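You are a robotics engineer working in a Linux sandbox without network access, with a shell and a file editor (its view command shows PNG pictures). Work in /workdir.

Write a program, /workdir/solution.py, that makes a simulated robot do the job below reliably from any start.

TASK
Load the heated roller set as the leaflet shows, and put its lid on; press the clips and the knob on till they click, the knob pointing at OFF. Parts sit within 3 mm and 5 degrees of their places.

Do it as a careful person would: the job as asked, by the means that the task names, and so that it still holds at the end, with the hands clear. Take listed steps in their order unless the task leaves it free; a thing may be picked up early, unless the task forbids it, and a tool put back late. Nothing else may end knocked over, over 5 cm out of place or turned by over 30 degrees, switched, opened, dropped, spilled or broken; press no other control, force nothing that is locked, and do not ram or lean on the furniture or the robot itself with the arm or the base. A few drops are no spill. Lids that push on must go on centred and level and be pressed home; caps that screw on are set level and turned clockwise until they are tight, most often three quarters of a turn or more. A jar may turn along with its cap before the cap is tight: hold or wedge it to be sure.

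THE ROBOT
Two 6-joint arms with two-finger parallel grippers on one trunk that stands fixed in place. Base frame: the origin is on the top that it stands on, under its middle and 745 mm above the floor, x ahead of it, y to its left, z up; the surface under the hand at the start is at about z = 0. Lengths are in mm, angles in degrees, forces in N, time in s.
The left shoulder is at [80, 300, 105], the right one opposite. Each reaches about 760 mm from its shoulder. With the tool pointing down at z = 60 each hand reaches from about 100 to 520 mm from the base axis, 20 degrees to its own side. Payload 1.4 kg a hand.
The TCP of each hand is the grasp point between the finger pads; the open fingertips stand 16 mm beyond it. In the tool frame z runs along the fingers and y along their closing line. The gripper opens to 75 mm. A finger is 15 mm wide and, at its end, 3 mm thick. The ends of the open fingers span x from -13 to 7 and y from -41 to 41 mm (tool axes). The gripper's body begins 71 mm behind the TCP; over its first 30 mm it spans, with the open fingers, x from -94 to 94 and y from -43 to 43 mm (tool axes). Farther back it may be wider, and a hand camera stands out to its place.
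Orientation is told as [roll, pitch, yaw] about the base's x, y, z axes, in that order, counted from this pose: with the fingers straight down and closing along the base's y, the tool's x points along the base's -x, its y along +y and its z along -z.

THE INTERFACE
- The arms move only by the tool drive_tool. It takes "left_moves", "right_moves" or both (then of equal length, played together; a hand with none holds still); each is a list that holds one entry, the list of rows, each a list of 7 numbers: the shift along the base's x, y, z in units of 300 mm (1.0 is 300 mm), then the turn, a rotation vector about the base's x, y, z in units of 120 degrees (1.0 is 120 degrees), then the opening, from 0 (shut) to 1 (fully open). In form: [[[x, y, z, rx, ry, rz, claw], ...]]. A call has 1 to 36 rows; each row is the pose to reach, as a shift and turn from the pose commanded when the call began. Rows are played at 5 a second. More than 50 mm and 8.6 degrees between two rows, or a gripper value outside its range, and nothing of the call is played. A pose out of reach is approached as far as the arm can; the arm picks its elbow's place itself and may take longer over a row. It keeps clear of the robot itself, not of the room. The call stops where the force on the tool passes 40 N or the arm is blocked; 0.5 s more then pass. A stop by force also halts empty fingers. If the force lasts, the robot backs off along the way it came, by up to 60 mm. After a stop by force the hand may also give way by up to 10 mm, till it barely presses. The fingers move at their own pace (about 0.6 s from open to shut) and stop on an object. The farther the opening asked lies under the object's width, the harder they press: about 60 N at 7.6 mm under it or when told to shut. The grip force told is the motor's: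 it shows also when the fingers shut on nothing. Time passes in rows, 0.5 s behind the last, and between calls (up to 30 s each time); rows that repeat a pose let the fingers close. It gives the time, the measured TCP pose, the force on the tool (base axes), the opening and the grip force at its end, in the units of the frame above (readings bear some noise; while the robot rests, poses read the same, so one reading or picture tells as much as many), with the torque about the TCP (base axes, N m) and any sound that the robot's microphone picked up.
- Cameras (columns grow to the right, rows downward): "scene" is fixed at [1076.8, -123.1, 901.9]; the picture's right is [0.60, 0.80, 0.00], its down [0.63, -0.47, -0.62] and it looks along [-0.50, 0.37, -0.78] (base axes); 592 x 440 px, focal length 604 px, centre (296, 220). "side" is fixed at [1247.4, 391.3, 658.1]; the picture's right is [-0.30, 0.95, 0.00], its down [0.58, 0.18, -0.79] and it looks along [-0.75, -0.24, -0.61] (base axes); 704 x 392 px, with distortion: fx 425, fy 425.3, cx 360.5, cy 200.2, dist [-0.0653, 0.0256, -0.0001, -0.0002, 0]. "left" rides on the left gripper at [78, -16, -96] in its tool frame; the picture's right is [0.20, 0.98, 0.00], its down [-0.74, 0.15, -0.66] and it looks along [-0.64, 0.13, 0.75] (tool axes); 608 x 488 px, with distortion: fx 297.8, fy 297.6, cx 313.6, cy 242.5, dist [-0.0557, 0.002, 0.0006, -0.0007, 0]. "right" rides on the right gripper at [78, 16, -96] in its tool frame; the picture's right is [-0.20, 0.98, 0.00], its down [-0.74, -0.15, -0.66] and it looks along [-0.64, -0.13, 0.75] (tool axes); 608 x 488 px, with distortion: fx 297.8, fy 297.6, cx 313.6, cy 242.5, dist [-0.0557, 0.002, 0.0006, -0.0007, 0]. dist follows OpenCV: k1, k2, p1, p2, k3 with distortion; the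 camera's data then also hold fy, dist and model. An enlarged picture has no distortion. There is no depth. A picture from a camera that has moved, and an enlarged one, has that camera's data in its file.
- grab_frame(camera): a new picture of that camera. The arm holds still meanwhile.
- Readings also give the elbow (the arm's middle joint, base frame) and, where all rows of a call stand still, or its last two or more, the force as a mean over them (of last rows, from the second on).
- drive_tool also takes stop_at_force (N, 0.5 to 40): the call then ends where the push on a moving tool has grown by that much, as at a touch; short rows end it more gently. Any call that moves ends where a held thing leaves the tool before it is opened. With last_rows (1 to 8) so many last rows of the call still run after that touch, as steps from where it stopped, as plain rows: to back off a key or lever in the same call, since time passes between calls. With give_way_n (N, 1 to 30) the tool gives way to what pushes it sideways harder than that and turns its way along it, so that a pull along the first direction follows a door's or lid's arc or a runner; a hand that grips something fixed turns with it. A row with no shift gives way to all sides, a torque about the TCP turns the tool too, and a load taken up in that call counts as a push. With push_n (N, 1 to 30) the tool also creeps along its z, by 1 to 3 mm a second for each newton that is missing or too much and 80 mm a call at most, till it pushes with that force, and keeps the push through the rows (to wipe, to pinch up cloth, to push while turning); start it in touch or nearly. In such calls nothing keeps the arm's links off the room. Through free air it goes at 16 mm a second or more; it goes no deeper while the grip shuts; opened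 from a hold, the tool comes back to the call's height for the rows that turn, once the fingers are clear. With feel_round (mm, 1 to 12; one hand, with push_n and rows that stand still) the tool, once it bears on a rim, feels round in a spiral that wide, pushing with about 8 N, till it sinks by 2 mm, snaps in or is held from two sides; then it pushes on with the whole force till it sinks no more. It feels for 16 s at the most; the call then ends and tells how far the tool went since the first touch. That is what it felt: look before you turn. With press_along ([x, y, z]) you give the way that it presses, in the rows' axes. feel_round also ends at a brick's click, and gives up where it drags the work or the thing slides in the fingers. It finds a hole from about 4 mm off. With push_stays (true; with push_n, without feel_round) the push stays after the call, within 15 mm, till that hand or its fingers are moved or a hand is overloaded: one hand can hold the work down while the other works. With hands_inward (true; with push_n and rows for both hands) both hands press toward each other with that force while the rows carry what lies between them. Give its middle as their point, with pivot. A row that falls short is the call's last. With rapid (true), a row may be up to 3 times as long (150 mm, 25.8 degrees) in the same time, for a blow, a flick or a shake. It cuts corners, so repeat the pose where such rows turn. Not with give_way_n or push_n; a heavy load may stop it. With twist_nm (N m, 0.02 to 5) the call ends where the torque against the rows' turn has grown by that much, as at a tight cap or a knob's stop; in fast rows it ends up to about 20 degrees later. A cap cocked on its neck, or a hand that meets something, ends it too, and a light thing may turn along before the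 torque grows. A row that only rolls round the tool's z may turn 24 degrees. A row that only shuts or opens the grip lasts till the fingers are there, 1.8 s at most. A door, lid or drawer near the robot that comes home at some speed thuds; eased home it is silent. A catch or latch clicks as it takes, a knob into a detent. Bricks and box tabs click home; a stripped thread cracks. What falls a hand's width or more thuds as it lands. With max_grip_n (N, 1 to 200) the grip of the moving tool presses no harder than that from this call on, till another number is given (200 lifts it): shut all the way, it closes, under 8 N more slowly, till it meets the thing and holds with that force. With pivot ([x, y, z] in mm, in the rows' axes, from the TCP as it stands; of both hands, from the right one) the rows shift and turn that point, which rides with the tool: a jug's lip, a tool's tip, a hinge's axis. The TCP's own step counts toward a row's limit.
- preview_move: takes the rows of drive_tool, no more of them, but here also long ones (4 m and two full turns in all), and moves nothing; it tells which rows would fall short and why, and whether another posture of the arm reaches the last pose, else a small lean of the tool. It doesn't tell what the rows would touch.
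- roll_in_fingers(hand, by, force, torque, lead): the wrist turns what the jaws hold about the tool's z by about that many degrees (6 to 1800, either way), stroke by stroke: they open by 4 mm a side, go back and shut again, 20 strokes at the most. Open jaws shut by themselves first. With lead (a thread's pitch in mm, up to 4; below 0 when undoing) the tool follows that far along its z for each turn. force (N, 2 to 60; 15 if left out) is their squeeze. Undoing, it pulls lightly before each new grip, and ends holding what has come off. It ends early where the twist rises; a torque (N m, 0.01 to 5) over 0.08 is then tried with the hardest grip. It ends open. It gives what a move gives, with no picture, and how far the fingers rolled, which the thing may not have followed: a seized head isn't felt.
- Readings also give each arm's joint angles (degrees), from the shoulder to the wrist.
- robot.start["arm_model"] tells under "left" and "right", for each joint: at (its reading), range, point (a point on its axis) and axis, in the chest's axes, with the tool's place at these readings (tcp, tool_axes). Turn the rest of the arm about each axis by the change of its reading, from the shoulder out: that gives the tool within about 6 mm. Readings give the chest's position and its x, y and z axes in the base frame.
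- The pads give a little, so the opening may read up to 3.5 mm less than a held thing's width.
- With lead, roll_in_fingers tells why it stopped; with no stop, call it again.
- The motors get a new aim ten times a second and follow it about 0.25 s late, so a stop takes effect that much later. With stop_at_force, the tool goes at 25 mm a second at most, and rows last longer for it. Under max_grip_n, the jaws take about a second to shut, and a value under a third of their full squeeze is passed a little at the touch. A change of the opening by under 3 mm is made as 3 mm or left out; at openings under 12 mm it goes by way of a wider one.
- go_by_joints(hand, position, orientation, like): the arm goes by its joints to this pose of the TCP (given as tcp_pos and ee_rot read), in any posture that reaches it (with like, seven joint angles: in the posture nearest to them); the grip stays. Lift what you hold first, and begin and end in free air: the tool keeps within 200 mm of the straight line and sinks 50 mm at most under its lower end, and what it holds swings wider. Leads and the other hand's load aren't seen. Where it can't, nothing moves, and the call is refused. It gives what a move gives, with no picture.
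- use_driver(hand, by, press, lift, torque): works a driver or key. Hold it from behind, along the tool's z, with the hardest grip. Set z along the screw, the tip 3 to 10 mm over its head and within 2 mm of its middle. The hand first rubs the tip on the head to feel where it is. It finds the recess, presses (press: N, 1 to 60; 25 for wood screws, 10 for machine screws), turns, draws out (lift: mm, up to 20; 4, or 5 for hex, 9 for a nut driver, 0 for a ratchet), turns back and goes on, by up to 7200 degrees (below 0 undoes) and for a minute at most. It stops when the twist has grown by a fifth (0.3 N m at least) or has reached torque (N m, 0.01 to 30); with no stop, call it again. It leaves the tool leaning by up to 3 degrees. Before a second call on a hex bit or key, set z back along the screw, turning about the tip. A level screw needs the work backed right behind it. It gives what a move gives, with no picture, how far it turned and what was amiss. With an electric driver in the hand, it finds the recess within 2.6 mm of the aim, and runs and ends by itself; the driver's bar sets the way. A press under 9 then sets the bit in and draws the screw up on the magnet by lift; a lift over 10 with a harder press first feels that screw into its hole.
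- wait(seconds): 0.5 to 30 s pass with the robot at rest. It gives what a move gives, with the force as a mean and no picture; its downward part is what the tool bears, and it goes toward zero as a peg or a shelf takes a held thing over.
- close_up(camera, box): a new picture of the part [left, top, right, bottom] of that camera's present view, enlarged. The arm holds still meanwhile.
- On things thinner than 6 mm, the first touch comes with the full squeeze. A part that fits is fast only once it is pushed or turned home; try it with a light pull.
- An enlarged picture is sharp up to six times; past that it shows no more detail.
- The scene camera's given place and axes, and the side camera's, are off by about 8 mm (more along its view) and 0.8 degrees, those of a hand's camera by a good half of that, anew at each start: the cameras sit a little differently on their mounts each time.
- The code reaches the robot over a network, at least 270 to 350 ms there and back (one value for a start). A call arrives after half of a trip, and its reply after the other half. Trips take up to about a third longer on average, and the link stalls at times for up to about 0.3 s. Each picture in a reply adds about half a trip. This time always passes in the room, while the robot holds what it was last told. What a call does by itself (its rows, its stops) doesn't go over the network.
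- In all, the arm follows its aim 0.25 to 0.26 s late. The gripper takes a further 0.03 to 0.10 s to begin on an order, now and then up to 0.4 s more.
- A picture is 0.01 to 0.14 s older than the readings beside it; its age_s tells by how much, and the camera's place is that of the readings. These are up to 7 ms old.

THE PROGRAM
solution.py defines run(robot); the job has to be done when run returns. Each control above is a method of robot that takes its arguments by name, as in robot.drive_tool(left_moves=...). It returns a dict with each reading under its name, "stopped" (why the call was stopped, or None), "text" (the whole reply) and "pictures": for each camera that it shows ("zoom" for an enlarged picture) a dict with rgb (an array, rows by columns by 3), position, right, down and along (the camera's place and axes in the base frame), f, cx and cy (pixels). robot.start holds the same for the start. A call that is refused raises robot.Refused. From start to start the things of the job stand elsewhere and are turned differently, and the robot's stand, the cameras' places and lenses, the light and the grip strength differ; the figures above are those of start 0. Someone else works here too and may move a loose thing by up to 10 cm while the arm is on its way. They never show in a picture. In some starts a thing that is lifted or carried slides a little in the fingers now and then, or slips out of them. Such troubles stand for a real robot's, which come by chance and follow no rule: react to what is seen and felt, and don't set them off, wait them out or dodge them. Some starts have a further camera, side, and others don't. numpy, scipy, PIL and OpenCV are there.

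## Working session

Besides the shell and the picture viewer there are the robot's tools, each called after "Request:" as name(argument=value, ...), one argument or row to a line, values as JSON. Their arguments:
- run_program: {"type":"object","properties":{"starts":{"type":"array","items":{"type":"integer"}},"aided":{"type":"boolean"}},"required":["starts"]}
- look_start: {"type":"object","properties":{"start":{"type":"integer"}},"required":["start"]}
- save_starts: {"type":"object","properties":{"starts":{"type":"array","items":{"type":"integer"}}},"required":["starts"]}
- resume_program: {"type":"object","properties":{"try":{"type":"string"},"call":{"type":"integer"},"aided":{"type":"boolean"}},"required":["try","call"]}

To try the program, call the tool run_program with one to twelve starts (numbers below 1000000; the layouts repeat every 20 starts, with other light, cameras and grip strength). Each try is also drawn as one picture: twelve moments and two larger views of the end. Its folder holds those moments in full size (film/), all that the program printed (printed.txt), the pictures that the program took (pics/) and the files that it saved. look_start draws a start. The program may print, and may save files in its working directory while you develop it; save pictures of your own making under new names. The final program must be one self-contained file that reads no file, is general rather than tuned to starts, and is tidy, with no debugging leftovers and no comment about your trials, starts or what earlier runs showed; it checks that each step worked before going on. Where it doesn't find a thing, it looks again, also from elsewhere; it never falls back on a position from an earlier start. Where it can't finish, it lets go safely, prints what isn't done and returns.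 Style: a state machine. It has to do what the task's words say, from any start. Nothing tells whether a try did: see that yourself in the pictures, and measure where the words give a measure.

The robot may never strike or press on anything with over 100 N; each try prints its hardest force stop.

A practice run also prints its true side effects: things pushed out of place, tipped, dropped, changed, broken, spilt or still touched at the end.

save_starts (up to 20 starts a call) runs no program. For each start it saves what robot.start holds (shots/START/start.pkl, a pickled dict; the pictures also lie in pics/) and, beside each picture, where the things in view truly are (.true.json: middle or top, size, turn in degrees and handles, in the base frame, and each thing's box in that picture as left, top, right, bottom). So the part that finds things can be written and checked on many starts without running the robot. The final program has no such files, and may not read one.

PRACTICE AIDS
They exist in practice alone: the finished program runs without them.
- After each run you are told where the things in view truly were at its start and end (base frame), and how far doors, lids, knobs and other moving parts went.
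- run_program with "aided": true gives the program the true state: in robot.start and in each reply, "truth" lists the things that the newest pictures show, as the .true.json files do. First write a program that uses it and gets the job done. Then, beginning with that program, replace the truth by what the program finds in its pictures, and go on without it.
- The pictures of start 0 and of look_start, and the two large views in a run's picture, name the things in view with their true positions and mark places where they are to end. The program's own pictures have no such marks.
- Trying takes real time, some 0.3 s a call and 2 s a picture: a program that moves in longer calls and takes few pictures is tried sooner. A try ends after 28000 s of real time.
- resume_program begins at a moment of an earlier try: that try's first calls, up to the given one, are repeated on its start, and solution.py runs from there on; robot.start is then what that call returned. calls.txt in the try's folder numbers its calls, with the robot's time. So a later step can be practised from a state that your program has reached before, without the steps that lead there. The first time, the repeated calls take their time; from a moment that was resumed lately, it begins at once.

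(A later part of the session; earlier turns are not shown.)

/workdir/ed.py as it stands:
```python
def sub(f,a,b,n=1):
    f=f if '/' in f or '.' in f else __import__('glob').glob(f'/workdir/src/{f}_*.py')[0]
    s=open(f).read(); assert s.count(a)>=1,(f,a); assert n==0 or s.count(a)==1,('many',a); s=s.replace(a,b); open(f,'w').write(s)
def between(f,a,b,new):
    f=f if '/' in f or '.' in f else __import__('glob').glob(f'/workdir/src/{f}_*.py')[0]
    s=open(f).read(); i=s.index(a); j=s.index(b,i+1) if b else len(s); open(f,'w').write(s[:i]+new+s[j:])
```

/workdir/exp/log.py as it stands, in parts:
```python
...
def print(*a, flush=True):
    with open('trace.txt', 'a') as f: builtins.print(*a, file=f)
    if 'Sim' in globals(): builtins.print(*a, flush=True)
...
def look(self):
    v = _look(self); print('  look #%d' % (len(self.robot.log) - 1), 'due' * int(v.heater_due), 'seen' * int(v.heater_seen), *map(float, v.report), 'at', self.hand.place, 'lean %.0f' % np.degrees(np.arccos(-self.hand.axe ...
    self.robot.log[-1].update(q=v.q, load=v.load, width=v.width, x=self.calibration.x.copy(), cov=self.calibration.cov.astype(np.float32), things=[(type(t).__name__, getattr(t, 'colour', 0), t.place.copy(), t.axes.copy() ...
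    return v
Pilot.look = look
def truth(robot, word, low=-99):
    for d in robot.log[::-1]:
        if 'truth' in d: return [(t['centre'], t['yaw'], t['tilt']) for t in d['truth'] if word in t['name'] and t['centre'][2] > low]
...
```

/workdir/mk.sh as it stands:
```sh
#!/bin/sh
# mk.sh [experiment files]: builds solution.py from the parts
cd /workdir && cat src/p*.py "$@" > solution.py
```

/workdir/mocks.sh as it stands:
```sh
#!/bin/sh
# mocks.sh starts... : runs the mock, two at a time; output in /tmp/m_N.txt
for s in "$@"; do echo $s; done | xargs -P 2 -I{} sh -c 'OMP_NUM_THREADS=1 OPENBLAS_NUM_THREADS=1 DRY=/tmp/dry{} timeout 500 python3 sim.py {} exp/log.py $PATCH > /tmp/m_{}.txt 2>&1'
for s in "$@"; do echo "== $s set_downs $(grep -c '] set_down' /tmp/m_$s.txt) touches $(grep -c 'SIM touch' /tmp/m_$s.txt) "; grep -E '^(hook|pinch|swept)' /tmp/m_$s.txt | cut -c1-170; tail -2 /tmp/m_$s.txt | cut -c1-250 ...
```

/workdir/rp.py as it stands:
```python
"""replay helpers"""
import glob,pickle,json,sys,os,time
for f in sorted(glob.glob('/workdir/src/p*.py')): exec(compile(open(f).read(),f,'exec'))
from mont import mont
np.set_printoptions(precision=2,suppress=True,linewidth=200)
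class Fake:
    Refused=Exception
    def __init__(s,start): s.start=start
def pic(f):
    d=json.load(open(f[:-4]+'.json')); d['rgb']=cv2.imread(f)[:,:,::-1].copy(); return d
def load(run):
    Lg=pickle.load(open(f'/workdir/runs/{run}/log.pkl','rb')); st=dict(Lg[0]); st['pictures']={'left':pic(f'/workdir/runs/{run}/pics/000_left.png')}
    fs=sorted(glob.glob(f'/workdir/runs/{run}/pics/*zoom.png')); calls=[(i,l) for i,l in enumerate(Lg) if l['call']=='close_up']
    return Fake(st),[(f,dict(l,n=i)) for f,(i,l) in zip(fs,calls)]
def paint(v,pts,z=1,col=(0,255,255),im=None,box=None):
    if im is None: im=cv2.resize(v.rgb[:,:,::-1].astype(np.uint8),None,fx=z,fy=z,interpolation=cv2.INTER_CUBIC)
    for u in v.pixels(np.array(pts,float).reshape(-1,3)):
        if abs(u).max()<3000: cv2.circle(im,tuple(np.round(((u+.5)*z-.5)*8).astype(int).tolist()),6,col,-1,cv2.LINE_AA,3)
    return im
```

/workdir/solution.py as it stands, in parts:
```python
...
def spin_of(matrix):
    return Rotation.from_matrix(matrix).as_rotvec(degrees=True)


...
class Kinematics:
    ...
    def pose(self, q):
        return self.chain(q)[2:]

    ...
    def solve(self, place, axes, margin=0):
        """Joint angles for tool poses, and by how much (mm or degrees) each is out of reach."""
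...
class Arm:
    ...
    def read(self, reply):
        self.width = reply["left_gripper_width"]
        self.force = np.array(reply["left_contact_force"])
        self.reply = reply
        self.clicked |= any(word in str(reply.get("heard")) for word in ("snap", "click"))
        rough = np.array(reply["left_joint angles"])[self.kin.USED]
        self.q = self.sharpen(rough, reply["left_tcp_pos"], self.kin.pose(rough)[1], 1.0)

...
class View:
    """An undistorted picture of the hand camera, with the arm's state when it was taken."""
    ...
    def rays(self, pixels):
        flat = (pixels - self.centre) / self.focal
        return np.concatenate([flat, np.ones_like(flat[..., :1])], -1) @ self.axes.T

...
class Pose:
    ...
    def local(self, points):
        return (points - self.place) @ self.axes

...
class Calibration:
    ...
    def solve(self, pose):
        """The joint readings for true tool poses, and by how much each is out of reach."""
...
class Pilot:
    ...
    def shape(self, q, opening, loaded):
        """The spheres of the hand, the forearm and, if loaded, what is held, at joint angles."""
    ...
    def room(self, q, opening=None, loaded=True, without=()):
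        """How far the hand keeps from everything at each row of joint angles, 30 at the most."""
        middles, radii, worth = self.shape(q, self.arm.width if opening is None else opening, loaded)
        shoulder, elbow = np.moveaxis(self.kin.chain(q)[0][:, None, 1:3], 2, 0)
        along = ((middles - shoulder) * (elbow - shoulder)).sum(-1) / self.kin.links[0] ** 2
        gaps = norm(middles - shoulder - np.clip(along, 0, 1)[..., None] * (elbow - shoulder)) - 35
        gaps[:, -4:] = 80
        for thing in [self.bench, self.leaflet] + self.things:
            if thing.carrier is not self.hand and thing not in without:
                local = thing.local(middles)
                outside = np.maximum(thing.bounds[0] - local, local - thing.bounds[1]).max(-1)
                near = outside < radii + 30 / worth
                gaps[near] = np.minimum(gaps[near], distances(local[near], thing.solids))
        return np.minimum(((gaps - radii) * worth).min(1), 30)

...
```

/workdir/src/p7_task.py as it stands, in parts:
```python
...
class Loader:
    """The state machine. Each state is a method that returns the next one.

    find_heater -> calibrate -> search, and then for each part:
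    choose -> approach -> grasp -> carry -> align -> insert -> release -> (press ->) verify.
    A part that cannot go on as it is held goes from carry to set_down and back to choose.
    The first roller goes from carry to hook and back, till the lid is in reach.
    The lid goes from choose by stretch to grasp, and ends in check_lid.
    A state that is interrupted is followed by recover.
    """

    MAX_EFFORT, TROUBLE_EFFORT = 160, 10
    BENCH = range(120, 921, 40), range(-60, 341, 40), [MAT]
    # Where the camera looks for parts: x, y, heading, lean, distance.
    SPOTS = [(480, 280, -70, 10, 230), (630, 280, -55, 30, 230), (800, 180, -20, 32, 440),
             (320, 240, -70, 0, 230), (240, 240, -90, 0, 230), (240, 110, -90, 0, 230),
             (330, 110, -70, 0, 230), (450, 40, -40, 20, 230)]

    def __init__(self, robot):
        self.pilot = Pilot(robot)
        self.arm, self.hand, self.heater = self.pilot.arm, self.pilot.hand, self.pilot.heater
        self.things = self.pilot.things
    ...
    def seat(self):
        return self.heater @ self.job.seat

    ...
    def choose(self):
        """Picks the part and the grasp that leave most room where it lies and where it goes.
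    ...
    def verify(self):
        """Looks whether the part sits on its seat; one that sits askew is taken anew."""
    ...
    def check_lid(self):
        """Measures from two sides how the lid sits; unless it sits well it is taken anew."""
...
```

```bash
cd /workdir && cat src/p3_vision.py; sed -n 110,210p src/p5_calibration.py
```

```text
PURPLE, PINK, TEAL, BRIGHT, DARK, TINT, ANY = range(7)
HUES = (268, 338, 176)


def tint(rgb):
    """How much green is missing: what the clear lid does to whatever is seen through it."""
    return 3 * (rgb[..., 0] + rgb[..., 2] - 2 * rgb[..., 1]) / (rgb.sum(-1) + 30)


class View:
    """An undistorted picture of the hand camera, with the arm's state when it was taken."""

    def __init__(self, picture, q, load, width):
        self.rgb = picture["rgb"].astype(np.float32)
        self.focal = picture["f"]
        self.centre = np.array([picture["cx"], picture["cy"]]) - 0.5
        self.size = np.array(self.rgb.shape[1::-1])
        self.q, self.load, self.width = q, load, width
        self.place = self.axes = self.tool = self.free = None

    def pixels(self, points):
        local = (points - self.place) @ self.axes
        return local[..., :2] / np.maximum(local[..., 2:], 1) * self.focal + self.centre

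    def rays(self, pixels):
        flat = (pixels - self.centre) / self.focal
        return np.concatenate([flat, np.ones_like(flat[..., :1])], -1) @ self.axes.T

    @staticmethod
    def sample(image, pixels):
        if not pixels.size:
            return np.zeros(pixels.shape[:-1] + image.shape[2:])
        grid = pixels.astype(np.float32).reshape(len(pixels), -1, 2)
        values = cv2.remap(image, grid[..., 0], grid[..., 1], cv2.INTER_LINEAR)
        return values.reshape(pixels.shape[:-1] + image.shape[2:])

    def shows(self, points):
        """Which points lie in the picture and clear of the gripper."""
        return self.sample(self.free, self.pixels(points)[:, None])[:, 0] > 0.99

    def mask(self, outlines):
        """Marks the picture as free but for its margin and some convex bodies."""
        self.free = np.zeros(self.rgb.shape[:2], np.float32)
        self.free[5:-5, 5:-5] = 1
        for corners in outlines:
            hull = cv2.convexHull(np.int32(self.pixels(corners)))
            cv2.fillConvexPoly(self.free, hull, 0)
            cv2.polylines(self.free, [hull], True, 0, int(3 + self.focal / 60))

    @cached_property
    def colours(self):
        """How much each pixel looks purple, pink and teal, from 0 to 1."""
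        rgb = cv2.GaussianBlur(self.rgb, (0, 0), 1.2)
        coarse = rgb[::6, ::6].reshape(-1, 3)
        grey = (coarse.min(1) > 0.72 * coarse.max(1)) & (abs(coarse.mean(1) - 150) < 95)
        cast = np.median(coarse[grey] / coarse[grey].mean(1)[:, None], 0) if grey.any() else 1
        hue, chroma, value = cv2.split(cv2.cvtColor(np.float32(rgb / cast), cv2.COLOR_RGB2HSV))
        vivid = np.clip((chroma * value / (value + 12) - 0.14) / 0.14, 0, 1)
        return np.dstack([vivid * np.clip((32 - abs(wrap(hue - middle))) / 12, 0, 1)
                          for middle in HUES])

    @cached_property
    def traits(self):
        """One picture for each kind of edge, higher on the edge's inner side."""
        light = 2 * np.log(cv2.GaussianBlur(self.rgb.max(2), (0, 0), 0.8) + 10)
        return [*cv2.split(self.colours), light, -light - 3 * self.colours.max(2),
                2.5 * tint(cv2.GaussianBlur(self.rgb, (0, 0), 1.2))]

    def normals(self, edges):
        """The edges' outward normals in the picture."""
        at = self.pixels(edges[:, :3])
        along, outward = (self.pixels(edges[:, :3] + 0.1 * edges[:, k:k + 3]) - at for k in (3, 6))
        normal = along[:, ::-1] * [-1, 1] / (norm(along)[:, None] + 1e-12)
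        return normal * np.where((normal * outward).sum(1) < 0, -1, 1)[:, None]

    def votes(self, edges, shifts, gap):
        """How well the edges show when moved by each shift, judged a gap to either side."""
        edges = edges[edges[:, 9] != ANY]
        at = self.pixels(edges[:, :3] + shifts[:, None])
        depth = max((edges[:, :3].mean(0) - self.place) @ self.axes[:, 2], 40)
        across = self.normals(edges) * max(1.5, gap * self.focal / depth)
        drop = np.zeros(at.shape[:2])
        for kind in np.unique(edges[:, 9]).astype(int):
            these = edges[:, 9] == kind
            drop[:, these] = (self.sample(self.traits[kind], at[:, these] - across[these])
                              - self.sample(self.traits[kind], at[:, these] + across[these]))
        return (np.clip(drop, -0.5, 1) * self.sample(self.free, at)).mean(1)

    def measure(self, edges, reach):
        """Looks for each edge across its predicted place.

        Gives the edges' normals in the picture, where each was found, and whether it was.
        """
        at, normal = self.pixels(edges[:, :3]), self.normals(edges)
        along = normal[:, ::-1] * [-1, 1]
        far = int(np.ceil(reach))
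        steps = np.arange(-far - 3, far + 4)
        line = at[:, None] + steps[:, None] * normal[:, None]
        profile = sum(self.sample(self.rgb, line + k * along[:, None]) for k in (-1, 0, 1)) / 3
        red, green, blue = np.moveaxis(profile, -1, 0)
        total = red + green + blue + 30
        light = 0.7 * np.log(total)
        traits = np.stack([3 * (blue - green) / total, 2 * (red - green) / total,
                           2.4 * (green - red) / total, light, -light, tint(profile)], -1)
        drops = traits[:, 2:-4] - traits[:, 4:-2]
        drops = np.dstack([drops, norm(drops[..., :4])])
        each = np.arange(len(edges))
        drops = drops[each, :, edges[:, 9].astype(int)]
        share = abs(steps[3:-3]) / (reach + 0.5)
        best = (drops * (1 - 0.5 * share ** 2) * (share < 1)).argmax(1)
        window = profile[each[:, None], best[:, None] + np.arange(7)]
        inner, outer = window[:, :2].mean(1), window[:, 5:].mean(1)
        contrast = (inner - outer)[:, None]
        mix = ((window - outer[:, None]) * contrast).sum(-1) / ((contrast ** 2).sum(-1) + 1e-6)
        offset = best - far + np.clip(np.clip(mix[:, 1:6], -0.2, 1.2).sum(1) - 2.5, -1.5, 1.5)
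        return normal, at + offset[:, None] * normal, drops[each, best] > 0.06


class Sighting:
    """Where a view shows some edges of a thing, looked for within a reach of pixels."""

    def __init__(self, view, thing, edges, reach, slack=0.15):
        normals, found, strong = view.measure(edges, reach)
        self.view, self.thing, self.reach, self.sought = view, thing, reach, len(edges)
        self.points = thing.local(edges[strong, :3])
        self.normals, self.found = normals[strong], found[strong]
        self.slack = np.broadcast_to(slack, len(edges))[strong]

    def misses(self, pivot):
        """How many pixels each edge is off now, and how that changes as the thing shifts,
        and turns about a pivot. Also the edges' robust weights; many count as fewer.
        """
        view, points = self.view, self.thing.world(self.points)
        local = (points - view.place) @ view.axes
        slope = np.c_[self.normals, -(self.normals * local[:, :2]).sum(1) / local[:, 2]]
        gradient = (slope * view.focal / local[:, 2:]) @ view.axes.T
        miss = ((view.pixels(points) - self.found) * self.normals).sum(1)
        noise = np.hypot(max(0.4, self.reach / 5), self.slack * norm(gradient))
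        weights = 1 / (noise ** 2 + miss ** 2) / max(1, len(miss) / 80)
        return miss, np.c_[gradient, np.radians(np.cross(points - pivot, gradient))], weights


def edge_rows(points, along, outward, kind):
    """Edge samples, one a row: point, direction, outward normal, kind of contrast."""
    return np.c_[points, points * 0 + along, points * 0 + outward, np.full(len(points), kind)]


def circle(middle, radius, count, kind):
    outward = turn(2, np.arange(count) * 360 / count)[..., 0]
    return edge_rows(middle + radius * outward, np.cross(Z, outward), outward, kind)


def segment(start, end, outward, count, kind):
    start, end = np.array(start, float), np.array(end, float)
    points = np.linspace(start, end, 2 * count + 1)[1::2]
    return edge_rows(points, (end - start) / norm(end - start), outward, kind)


def rim(middle, radius, count, kind, eye, facing):
    """The part of a cylinder's top (facing 1) or bottom (-1) rim that outlines it."""
    edges = circle(middle, radius, count, kind)
    side_seen = ((eye - edges[:, :3]) * edges[:, 6:9]).sum(1) > 0
    edges[:, 8] = facing
    return edges[side_seen != ((eye[2] - middle[2]) * facing > 0)]


def outline(corners, spacing, kind, eye):
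    """The outline of a convex body, given by points on it, as seen from the eye."""
    sight = np.clip(eye, corners.min(0), corners.max(0)) - eye + 1e-6
    local = (corners - eye) @ np.linalg.svd(sight[None])[2].T
    flat = local[:, 1:] / np.maximum(abs(local[:, :1]), 1)
    loop = corners[cv2.convexHull(np.float32(flat), returnPoints=False)[:, 0]]
    sides = np.roll(loop, -1, axis=0) - loop
    lengths = norm(sides)
    ends = np.cumsum(lengths)
    marks = np.arange(spacing / 2, ends[-1], spacing)
    index = np.searchsorted(ends, marks)
    along = sides[index] / lengths[index, None]
    points = loop[index] + along * (marks - (ends - lengths)[index])[:, None]
    outward = np.cross(points - eye, along)
    outward *= (np.sign(((points - corners.mean(0)) * outward).sum(1)) / norm(outward))[:, None]
    return edge_rows(points, along, outward, kind)


def rounded(core, levels):
    """Points on a body whose level sections are a rectangle, grown by a radius at each height."""
    ways = turn(2, np.arange(7.5, 360, 15))[..., 0]
    return np.vstack([np.sign(ways) * [*core, 0] + radius * ways + z * Z for z, radius in levels])


def prism(profile, half, spacing, kind, eye):
    """Where an anticlockwise profile in x and z, drawn out along y, turns away from the eye."""
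    corners = np.insert(np.array(profile, float), 1, 0, axis=1)
    sides = np.roll(corners, -1, axis=0) - corners
    normals = np.cross(Y, sides) / norm(sides)[:, None]
    seen = ((eye - corners) * normals).sum(1) > 0
    edges = []
    for i, (corner, side, normal) in enumerate(zip(corners, sides, normals)):
        if seen[i] != seen[i - 1]:
            edges.append(segment(corner - half * Y, corner + half * Y, normal + normals[i - 1],
                                 int(2 * half / spacing), kind))
        for end in (-1, 1):
            if norm(side) > spacing and seen[i] != (eye[1] * end > half):
                start = corner + end * half * Y
                edges.append(segment(start, start + side, normal + end * Y,
                                     int(norm(side) / spacing), kind))
    return np.vstack(edges)


def flanks(foot, radius, height, count, kind, eye):
    """The two outlines of an upright cylinder, as seen from the eye."""
    sight = (eye - foot)[:2]
    half = np.degrees(np.arccos(min(1, radius / (norm(sight) + 1e-9))))
    sides = turn(2, bearing(sight) + np.array([half, -half]))[..., 0]
    return np.vstack([segment(foot + radius * side, foot + radius * side + height * Z,
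                              side, count, kind) for side in sides])


def box(x, y, z):
    """A solid from its spans: middle, half sizes, and whether it is round."""
    spans = np.array([x, y, z], float)
    return np.r_[spans.mean(1), np.ptp(spans, axis=1) / 2, 0]


def cylinder(x, y, radius, z):
    return np.array([x, y, np.mean(z), radius, radius, np.ptp(z) / 2, 1])


def distances(points, solids):
    """Signed distance from points to the nearest of some solids."""
    offset = abs(points[..., None, :] - solids[:, :3])
    is_round = solids[:, 6] > 0
    offset[..., is_round, 0] = norm(offset[..., is_round, :2])
    offset[..., is_round, 1] = -1e3
    offset -= solids[:, 3:6]
    return (norm(np.maximum(offset, 0)) + np.minimum(offset.max(-1), 0)).min(-1)


def shaded(points, eye, solids, grow):
    """Which points have one of the solids, grown by some mm, between them and the eye."""
    half = np.maximum(solids[:, 3:6] + grow, 0.05)
    start, way = points[:, None] - solids[:, :3], (eye - points)[:, None] + 1e-9
    faces = np.stack([(-half - start) / way, (half - start) / way])
    a, b = (way[..., :2] ** 2).sum(-1), (start * way)[..., :2].sum(-1)
    root = np.sqrt(np.maximum(b * b - a * ((start[..., :2] ** 2).sum(-1) - half[:, 0] ** 2), 0))
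    is_round = solids[:, 6] > 0
    enter = np.maximum(faces.min(0).max(-1), np.where(is_round, (-b - root) / a, 0))
    leave = np.minimum(faces.max(0).min(-1), np.where(is_round, (root - b) / a, 1))
    return (np.minimum(leave, 1) > np.maximum(enter, 0)).any(1)
    def update(self, view, things, start=None, widest=12):
        """Fits the state to the heater's edges; tells whether they fit."""
        before, doubt = self.x.copy(), np.linalg.inv(self.cov)
        self.x = before.copy() if start is None else start.copy()
        self.place_view(view)
        cov, fitting = self.cov, 0
        for limit in (widest, 6, 3, 2):
            edges, slack = landmarks(self.heater, view, things)
            used = (edges[:, 9] != ANY) | (limit < 4)
            sighting = Sighting(view, self.heater, edges[used], limit, slack[used])
            if sighting.sought < 20 or len(sighting.points) < 15:
                break
            for _ in range(3):
                miss, twists, weights = sighting.misses(view.place)
                rows = -twists @ self.motion(view)
                cov = np.linalg.inv(doubt + rows.T * weights @ rows)
                self.x = before + cov @ rows.T * weights @ (rows @ (self.x - before) - miss)
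                self.place_view(view)
            close = abs(miss) < 1 + 1.3 * sighting.slack * norm(twists[:, :3])
            fitting = close.sum() / sighting.sought * (limit == 2)
        change = self.x - before
        view.report = (len(edges), round(fitting, 2), round(change @ doubt @ change, 1))
        veiled = any(isinstance(thing, Lid) and thing.place[2] > 2 * MAT for thing in things)
        if fitting < (0.35 if veiled else 0.5) or change @ doubt @ change > 25:
            self.x = before
            self.place_view(view)
            return False
        self.cov = cov
        return True


def landmarks(heater, view, things):
    """The edges in sight of the heater and its rollers, and how many mm each may be off."""
    rollers = [thing for thing in things if isinstance(thing, Roller) and thing.carrier is heater]
    for roller in rollers:
        roller.move_to(heater @ roller.hold)
    edges = heater.seen_edges(view, things)
    own = len(edges)
    for roller in rollers:
        if norm(roller.middle - view.place) < roller.RANGE:
            more = roller.world_edges(view)[::2]
            edges = np.vstack([edges, more[roller.stands_out(more, view, things)]])
    return edges, np.where(np.arange(len(edges)) < own, 0.15, 0.5)


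def find_heater(view, filled):
    """The heater's rough pose (x, y, heading), and how well it fits.

    It goes by the colours of the rings, and of the rollers' tops on the posts that are filled.
    """
    cell, margin, best = 4.0, 45, (-np.inf, None)
    span = np.arange(-90, 91) * cell
    middle = view.place + 200 * view.axes[:, 2] * [1, 1, 0]
    grid = np.dstack(np.meshgrid(middle[0] + span, middle[1] + span, indexing="ij"))
    blobs = []
    for level in (Heater.DECK, Heater.DECK + Roller.HEIGHT):
        pixels = view.pixels(np.insert(grid, 2, level, axis=2))
        seen = view.sample(view.colours * view.free[..., None], pixels)
        blobs.append(np.pad(cv2.blur(seen, (7, 7)) - cv2.blur(seen, (15, 15)),
                            [(margin, margin), (margin, margin), (0, 0)]))
    middle_post = Heater.POSTS.mean((0, 1))
    for scale, heading in product((0.88, 1, 1.14), range(-180, 180, 5)):
        offsets = (Heater.POSTS - middle_post) @ turn(2, heading).T * scale / cell
        score = sum(blobs[full][i:i + len(span), j:j + len(span), size] for size in range(3)
                    for (i, j, _), full in zip(margin + np.round(offsets[size]).astype(int),
                                               filled[size])) / 12
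        if score.max() > best[0]:
            spot = grid.reshape(-1, 2)[score.argmax()] - (turn(2, heading) @ middle_post)[:2]
            best = (score.max(), np.r_[spot, heading])
    return best


def align_colours(calibration, view, things):
    """A state near the present one at which the colours lie inside the landmarks' edges."""
    edges = landmarks(calibration.heater, view, things)[0]
    edges = edges[edges[:, 9] <= TEAL]
    if len(edges) < 30:
        return None
    edges = edges[::1 + len(edges) // 150]
    levers = np.vstack([edges[:, :3] + step * edges[:, 6:9] for step in (-4, 4)]) - view.place
    sizes, signs = np.tile(edges[:, 9].astype(int), 2), np.repeat([1, -0.7], len(edges))
    motion = calibration.motion(view)
    spread = motion @ calibration.cov @ motion.T
    root = np.linalg.cholesky(spread)
    colours = cv2.GaussianBlur(view.colours * view.free[..., None], (0, 0), 2)
    random, mean, cov = np.random.default_rng(0), np.zeros(6), np.eye(6)
    for count in (900, 500, 300, 200, 200, 200, 200, 200):
        draws = random.multivariate_normal(mean, cov, count)
        twists = (draws @ root.T)[:, None]
        moved = levers - twists[..., :3] - np.cross(np.radians(twists[..., 3:]), levers)
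        values = view.sample(colours, view.pixels(view.place + moved))
        values = values[:, np.arange(len(sizes)), sizes]
        kept = draws[np.argsort(0.5 * (draws ** 2).sum(1) - values @ signs)[:20]]
        mean, cov = kept.mean(0), 1.3 * np.cov(kept.T) + 0.001 * np.eye(6)
    return calibration.x + calibration.cov @ motion.T @ np.linalg.solve(spread, root @ mean)
```

```bash
cd /workdir && grep -ln "\.rays(" *.py exp/*.py | tr '\n' ' '; echo; grep -ln "\.report" *.py exp/*.py | tr '\n' ' '; echo; grep -n "print(" src/*.py; awk 'length>100{print FILENAME": "FNR}' src/*.py; sed -n 1,16p sim.py | cut -c1-220; sed -n 110,135p sim.py | cut -c1-220; head -20 rv.py | cut -c1-200
```

```text
ms.py exp/e9.py 
c1.py c2.py c3.py solution.py exp/log.py 
src/p7_task.py:79:            print("Not done:", ", ".join(job.name for job in self.jobs))
src/p7_task.py:85:            print(f"{state.__name__}: {trouble}")
src/p7_task.py:241:                print("ends", centre, face, eye)
src/p7_task.py:377:        print("pinch", norm((lid.place - pilot.kin.base)[:2]), self.heater.local(lid.place), lean[best], swing[best], depth[best], q[best], room[best], lack[best])
src/p7_task.py:404:        print("hook", stroke, skew[best], slope[best], overlap[best], lift[best], q[best], room[scores.argmax()])
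src/p7_task.py:419:        print("hooked", (self.hand @ self.part.hold).place - (pose @ self.part.hold).place)
src/p7_task.py:422:        print("swept", (self.hand @ self.part.hold).place - (pose @ self.part.hold).place - stroke)
src/p7_task.py:448:        print("pinched", self.hand.world(Hand.TIP * Z) - pose.world(Hand.TIP * Z))
src/p7_task.py:610:        print("inserted", self.offset, min(heights[roomy > 0], default=heights[-1]))
src/p7_task.py:630:            self.pilot.sync(); print('pushed', force, self.arm.force, self.hand.place - pose.place, self.arm.clicked)
src/p7_task.py:671:        print("seated", part.name, round(fitting, 2), round(in_sight, 2), self.offset, spin_of(self.seat.axes.T @ part.axes))
src/p7_task.py:699:        print("lid", fitting, self.offset, spin_of(self.seat.axes.T @ lid.axes))
src/p7_task.py:706:        print("lid level", self.offset, spin_of(self.seat.axes.T @ lid.axes))
src/p6_pilot.py: 129
src/p7_task.py: 377
src/p7_task.py: 404
src/p7_task.py: 630
src/p7_task.py: 671
"""rough offline mock: python3 sim.py START [exp files]"""
from rp import *
COL=[(120,70,170),(235,100,140),(50,170,165)]
DRY=os.environ.get('DRY','/tmp/dry')
class Refused(Exception): pass
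class Sim:
    Refused=Refused
    def __init__(s,n):
        s.start=pickle.load(open(f'/workdir/shots/{n}/start.pkl','rb')); s.rng=np.random.default_rng(n); s.t=0; s.pics=0; s.calls=0
        s.arm=Arm(s); s.kin=s.arm.kin; s.q=s.arm.q.copy(); s.aim=s.q.copy(); s.cmd=Pose(*s.kin.pose(s.q)); s.width=75.
        s.H=Heater(); s.C=Calibration(s.kin,s.start,s.H); sd=np.sqrt(np.diag(s.C.cov)); sd[24:30]=0; s.C.x=s.C.x+0.7*sd*s.rng.normal(size=36)
        T=[t for f in glob.glob(f'/workdir/shots/{n}/pics/*.true.json') for t in json.load(open(f))['things']]
        h=[t for t in T if 'heater' in t['name']][0]; s.C.x[33:]=[*h['centre'][:2],wrap(h['yaw']-180)]; s.H.move_to(Pose([*h['centre'][:2],0],turn(2,wrap(h['yaw']-180))))
        s.parts=[]; s.H.place[0]+=float(os.environ.get('DX',0)); s.C.x[33]=s.H.place[0]
        def add(p,x,y,a=0): p.move_to(s.H@Pose([x,y,MAT],turn(2,a))); s.parts.append(p)
        for i in range(3):
        p,R=s.kin.pose(s.q); A=R@s.C.mount_axes; s.calls+=1
        return dict(stopped=None,text='',pictures=dict(zoom=dict(rgb=im,f=F,cx=CX,cy=CY,position=list(p+R@s.C.mount_place),right=A[:,0],down=A[:,1],along=A[:,2])))
_follow=Arm.follow
def follow(self,path,push=0*Z,learn=False):
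    s=getattr(self.robot,'r',self.robot)
    if push[2]<-20: s.sound='snap'
    keep=self.payload; self.payload=0; r=_follow(self,path,0*Z,learn); self.payload=keep; return r
Arm.follow=follow
if __name__=='__main__':
    os.makedirs(DRY,exist_ok=True); sim=Sim(int(sys.argv[1]))
    for f in sys.argv[2:]: exec(compile(open(f).read(),f,'exec'))
    _look2=Pilot.look
    def look2(self):
        v=_look2(self); a=[t for t in self.things if isinstance(t,Lid)]
        if a and os.environ.get('SKIP'): print('      lid error before look (heater frame)',self.heater.local(a[0].place)-sim.H.local(sim.parts[-1].place))
        return v
    Pilot.look=look2
    if os.environ.get('SKIP'):
        n=int(os.environ['SKIP']); _init=Loader.calibrate
        def init(self):
            _init(self); done=self.jobs[:n]; del self.jobs[:n]
            for j in done:
                p=j.make(); p.move_to(self.heater@j.seat); p.attach(self.heater); self.things.append(p)
                t=[t for t in sim.parts if t.name==j.name and t.place[2]<20][0]; t.move_to(sim.H@j.seat)
            return self.search
        Loader.calibrate=init
"""rebuild the views of a logged run: rv(run) -> {call: View (with .things, .truth)}"""
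from ms import *
def rv(run,only=None):
    Lg=pickle.load(open(f'/workdir/runs/{run}/log.pkl','rb')); st=dict(Lg[0]); f0=f'/workdir/runs/{run}/pics/000_left.png'
    st['pictures']={'left':pic(f0 if os.path.exists(f0) else '/workdir/shots/15/pics/000_left.png')}
    fs=sorted(glob.glob(f'/workdir/runs/{run}/pics/*zoom.png')); calls=[(i,l) for i,l in enumerate(Lg) if l['call']=='close_up']; out={}; kin=Kinematics(st)
    for f,(i,l) in zip(fs,calls):
        if 'x' not in l or (only is not None and i not in only): continue
        v=View(pic(f),l['q'],l['load'],l['width']); H=Heater(); C=Calibration(kin,st,H); C.x=l['x'].copy(); C.cov=l['cov'].astype(float); C.place_view(v); hand=Hand(); hand.move_to(v.tool); v.mask(han
        v.f=f; v.C=C; v.H=H; v.hand=hand; v.things=[]; v.truth=l.get('truth')
        for n,c,p,a,car in l['things']:
            if n=='Heater': v.things.append(H); continue
            t=Roller(c) if n=='Roller' else globals()[n](); t.move_to(Pose(p,a)); t.car=car; v.things.append(t); t.attach({'Heater':H,'Hand':hand}.get(car))
        out[i]=v
    return out
def show(v,z=1,gain=1.2,things=None,crop=None):
    im=wire(v,[],z,gain); m=cv2.resize(v.free,None,fx=z,fy=z,interpolation=cv2.INTER_NEAREST); cs,_=cv2.findContours(m.astype(np.uint8),cv2.RETR_LIST,cv2.CHAIN_APPROX_SIMPLE); cv2.drawContours(im,cs,-
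    for t in things or v.things:
        e=t.seen_edges(v,v.things)
        if len(e): paint(v,e[:,:3],z,(0,255,255),im)
```

```bash
cd /workdir && cp -r src src_pre_clean && python3 - <<'E'
from ed import *
import re
f='/workdir/src/p7_task.py'; s=open(f).read()
s=''.join(l for l in s.splitlines(True) if not re.match(r'\s*(print\("(ends|pinch|hook|hooked|swept|pinched|inserted|seated|lid|lid level)"|self.pilot.sync\(\); print)',l))
open(f,'w').write(s)
sub('p5','''        view.report = (len(edges), round(fitting, 2), round(change @ doubt @ change, 1))
''','')
between('p3','    def rays(self, pixels):','    @staticmethod\n    def sample','')
sub('p3','''        self.place = self.axes = self.tool = self.free = None
''','''        self.place = self.axes = self.tool = self.free = None
        self.heater_due = self.heater_seen = False
''')
sub('p6','''        middles, radii, worth = self.shape(q, self.arm.width if opening is None else opening, loaded)
''','''        opening = self.arm.width if opening is None else opening
        middles, radii, worth = self.shape(q, opening, loaded)
''')
between('p7','    find_heater -> calibrate -> search, and then','    """\n\n    MAX_EFFORT','''    find_heater -> calibrate -> search, and then for each part:
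    choose -> approach -> grasp -> carry -> align -> insert -> release -> (press ->) verify.
    A part that cannot go on as it is held goes from carry to set_down and back to choose.
    The first roller goes from carry to hook and back, till the lid is in reach.
    The lid goes from choose by stretch to grasp, and ends in check_lid.
    From choose, pull_heater fetches a far heater nearer, and tell_ends looks at a fallen roller.
    A state that is interrupted is followed by recover, or by find_heater if the heater is lost.
''')
sub('exp/log.py',"*map(float, v.report), ","")
sub('exp/log.py','def truth(robot','''def spy(cls, name, tell):
    f = getattr(cls, name)
    def g(self, *a, **k):
        r = f(self, *a, **k)
        try: print(*tell(self, r, *a))
        except Exception as e: print('spy', name, repr(e))
        return r
    g.__name__ = name; setattr(cls, name, g)
def _sw(s): return spin_of(s.seat.axes.T @ s.part.axes)
spy(Loader, 'plan_pinch', lambda s, r, lid: ('pinch', s.heater.local(lid.place), s.pilot.calibration.solve(r[0])[0], 'lack %.1f' % r[1]))
spy(Loader, 'plan_hook', lambda s, r, lid: ('hook', r[1]))
spy(Loader, 'is_seated', lambda s, r, *a: ('seated', s.part.name, r, s.offset, _sw(s)))
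spy(Loader, 'check_lid', lambda s, r: ('lid', r.__name__, s.offset, _sw(s)))
spy(Loader, 'insert', lambda s, r: ('inserted', r.__name__, s.offset))
spy(Loader, 'push_home', lambda s, r, pose: ('pushed', s.arm.force, s.hand.place - pose.place, s.arm.clicked))
spy(Pilot, 'settle', lambda s, r, *a: ('    settled %.1f' % r,))
def truth(robot''')
E
cat >> ms.py <<'E'
def _rays(self, pixels):
    flat = (pixels - self.centre) / self.focal
    return np.concatenate([flat, np.ones_like(flat[..., :1])], -1) @ self.axes.T
View.rays=_rays
E
grep -n "print(" src/*.py; awk 'length>100{print FILENAME": "FNR}' src/*.py; grep -n "rays" ms.py | cut -c1-160; ./mk.sh; python3 -m pyflakes solution.py 2>&1 | head; sed -n 305,322p src/p7_task.py; ./mk.sh exp/log.py; ./mocks.sh 2 17
```

```text
src/p7_task.py:80:            print("Not done:", ", ".join(job.name for job in self.jobs))
src/p7_task.py:86:            print(f"{state.__name__}: {trouble}")
10:        v=V[k]; r=v.rays(np.array(u,float)); r/=norm(r); P=np.eye(3)-np.outer(r,r); A+=P; b+=P@v.place
13:    r=v.rays(np.array(u,float)); return v.place+r*(val-v.place[axis])/r[axis]
31:def _rays(self, pixels):
34:View.rays=_rays
python3.13: No module named pyflakes
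        pilot.go(part @ self.grasp_pose + 38 * Z)
        self.confirm(pilot.look())
        change = planned.inverse() @ part
        if norm(change.place) > 6 or norm(spin_of(change.axes)) > 8:
            return self.choose
        if self.gap < 16:
            pilot.settle(part @ self.grasp_pose + 28 * Z, within=1, tries=3)
        pilot.slide(part @ self.grasp_pose)
        if not self.review(pilot.look()):
            raise Interrupted("things are not where they were")
        pilot.settle(part @ self.grasp_pose, within=1.3, tries=3)
        return self.grasp

    # Things that lie far

    def pull_heater(self):
        """Draws the heater a little toward the robot by the nearest post on its middle line."""
        pilot, post = self.pilot, Pose(Heater.POSTS[PINK, 0] + 34 * Z)
== 2 set_downs 3 touches 7 
pinch [274.6  39.8   9.2] [  4.9  73.3  23.   21.   57.6 -13.2] lack 132.4
hook [-37.4  93.4   0. ]
pinch [245.2 127.6   9.2] [ 2.7 64.3 44.   0.3 80.1 -3.4] lack 0.0
pinch [244.7 127.9   9.4] [ 2.7 64.2 44.1  0.3 80.2 -3.4] lack 0.0
pinch [245.3 128.    9.2] [ 2.7 64.5 43.6  0.5 80.2 -3.4] lack 0.0
t 835.6500000000002 troubles ['left 0']
sim time 836 pics 137 calls 451 cpu 67
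== 17 set_downs 2 touches 3 
pinch [274.5  40.    9.2] [ 8.7 71.5 23.  23.7 93.8 -0.2] lack 134.4
hook [-37.4  93.3   0. ]
pinch [241.9 126.2   9.3] [ 1.1 64.1 42.8  1.3 87.7 -2. ] lack 0.0
pinch [241.3 126.3   9.4] [ 1.1 64.1 42.8  1.3 87.7 -2. ] lack 0.0
pinch [241.8 126.1   9.1] [ 1.1 64.4 42.4  1.5 87.7 -2. ] lack 0.0
t 793.4000000000002 troubles ['left 0']
sim time 793 pics 132 calls 431 cpu 64
```

```bash
cd /workdir && rm -rf src_030 && cp -r src src_030 && ./mk.sh exp/log.py && grep -n "^RESUME" solution.py
```

```text
2133:RESUME = None
```

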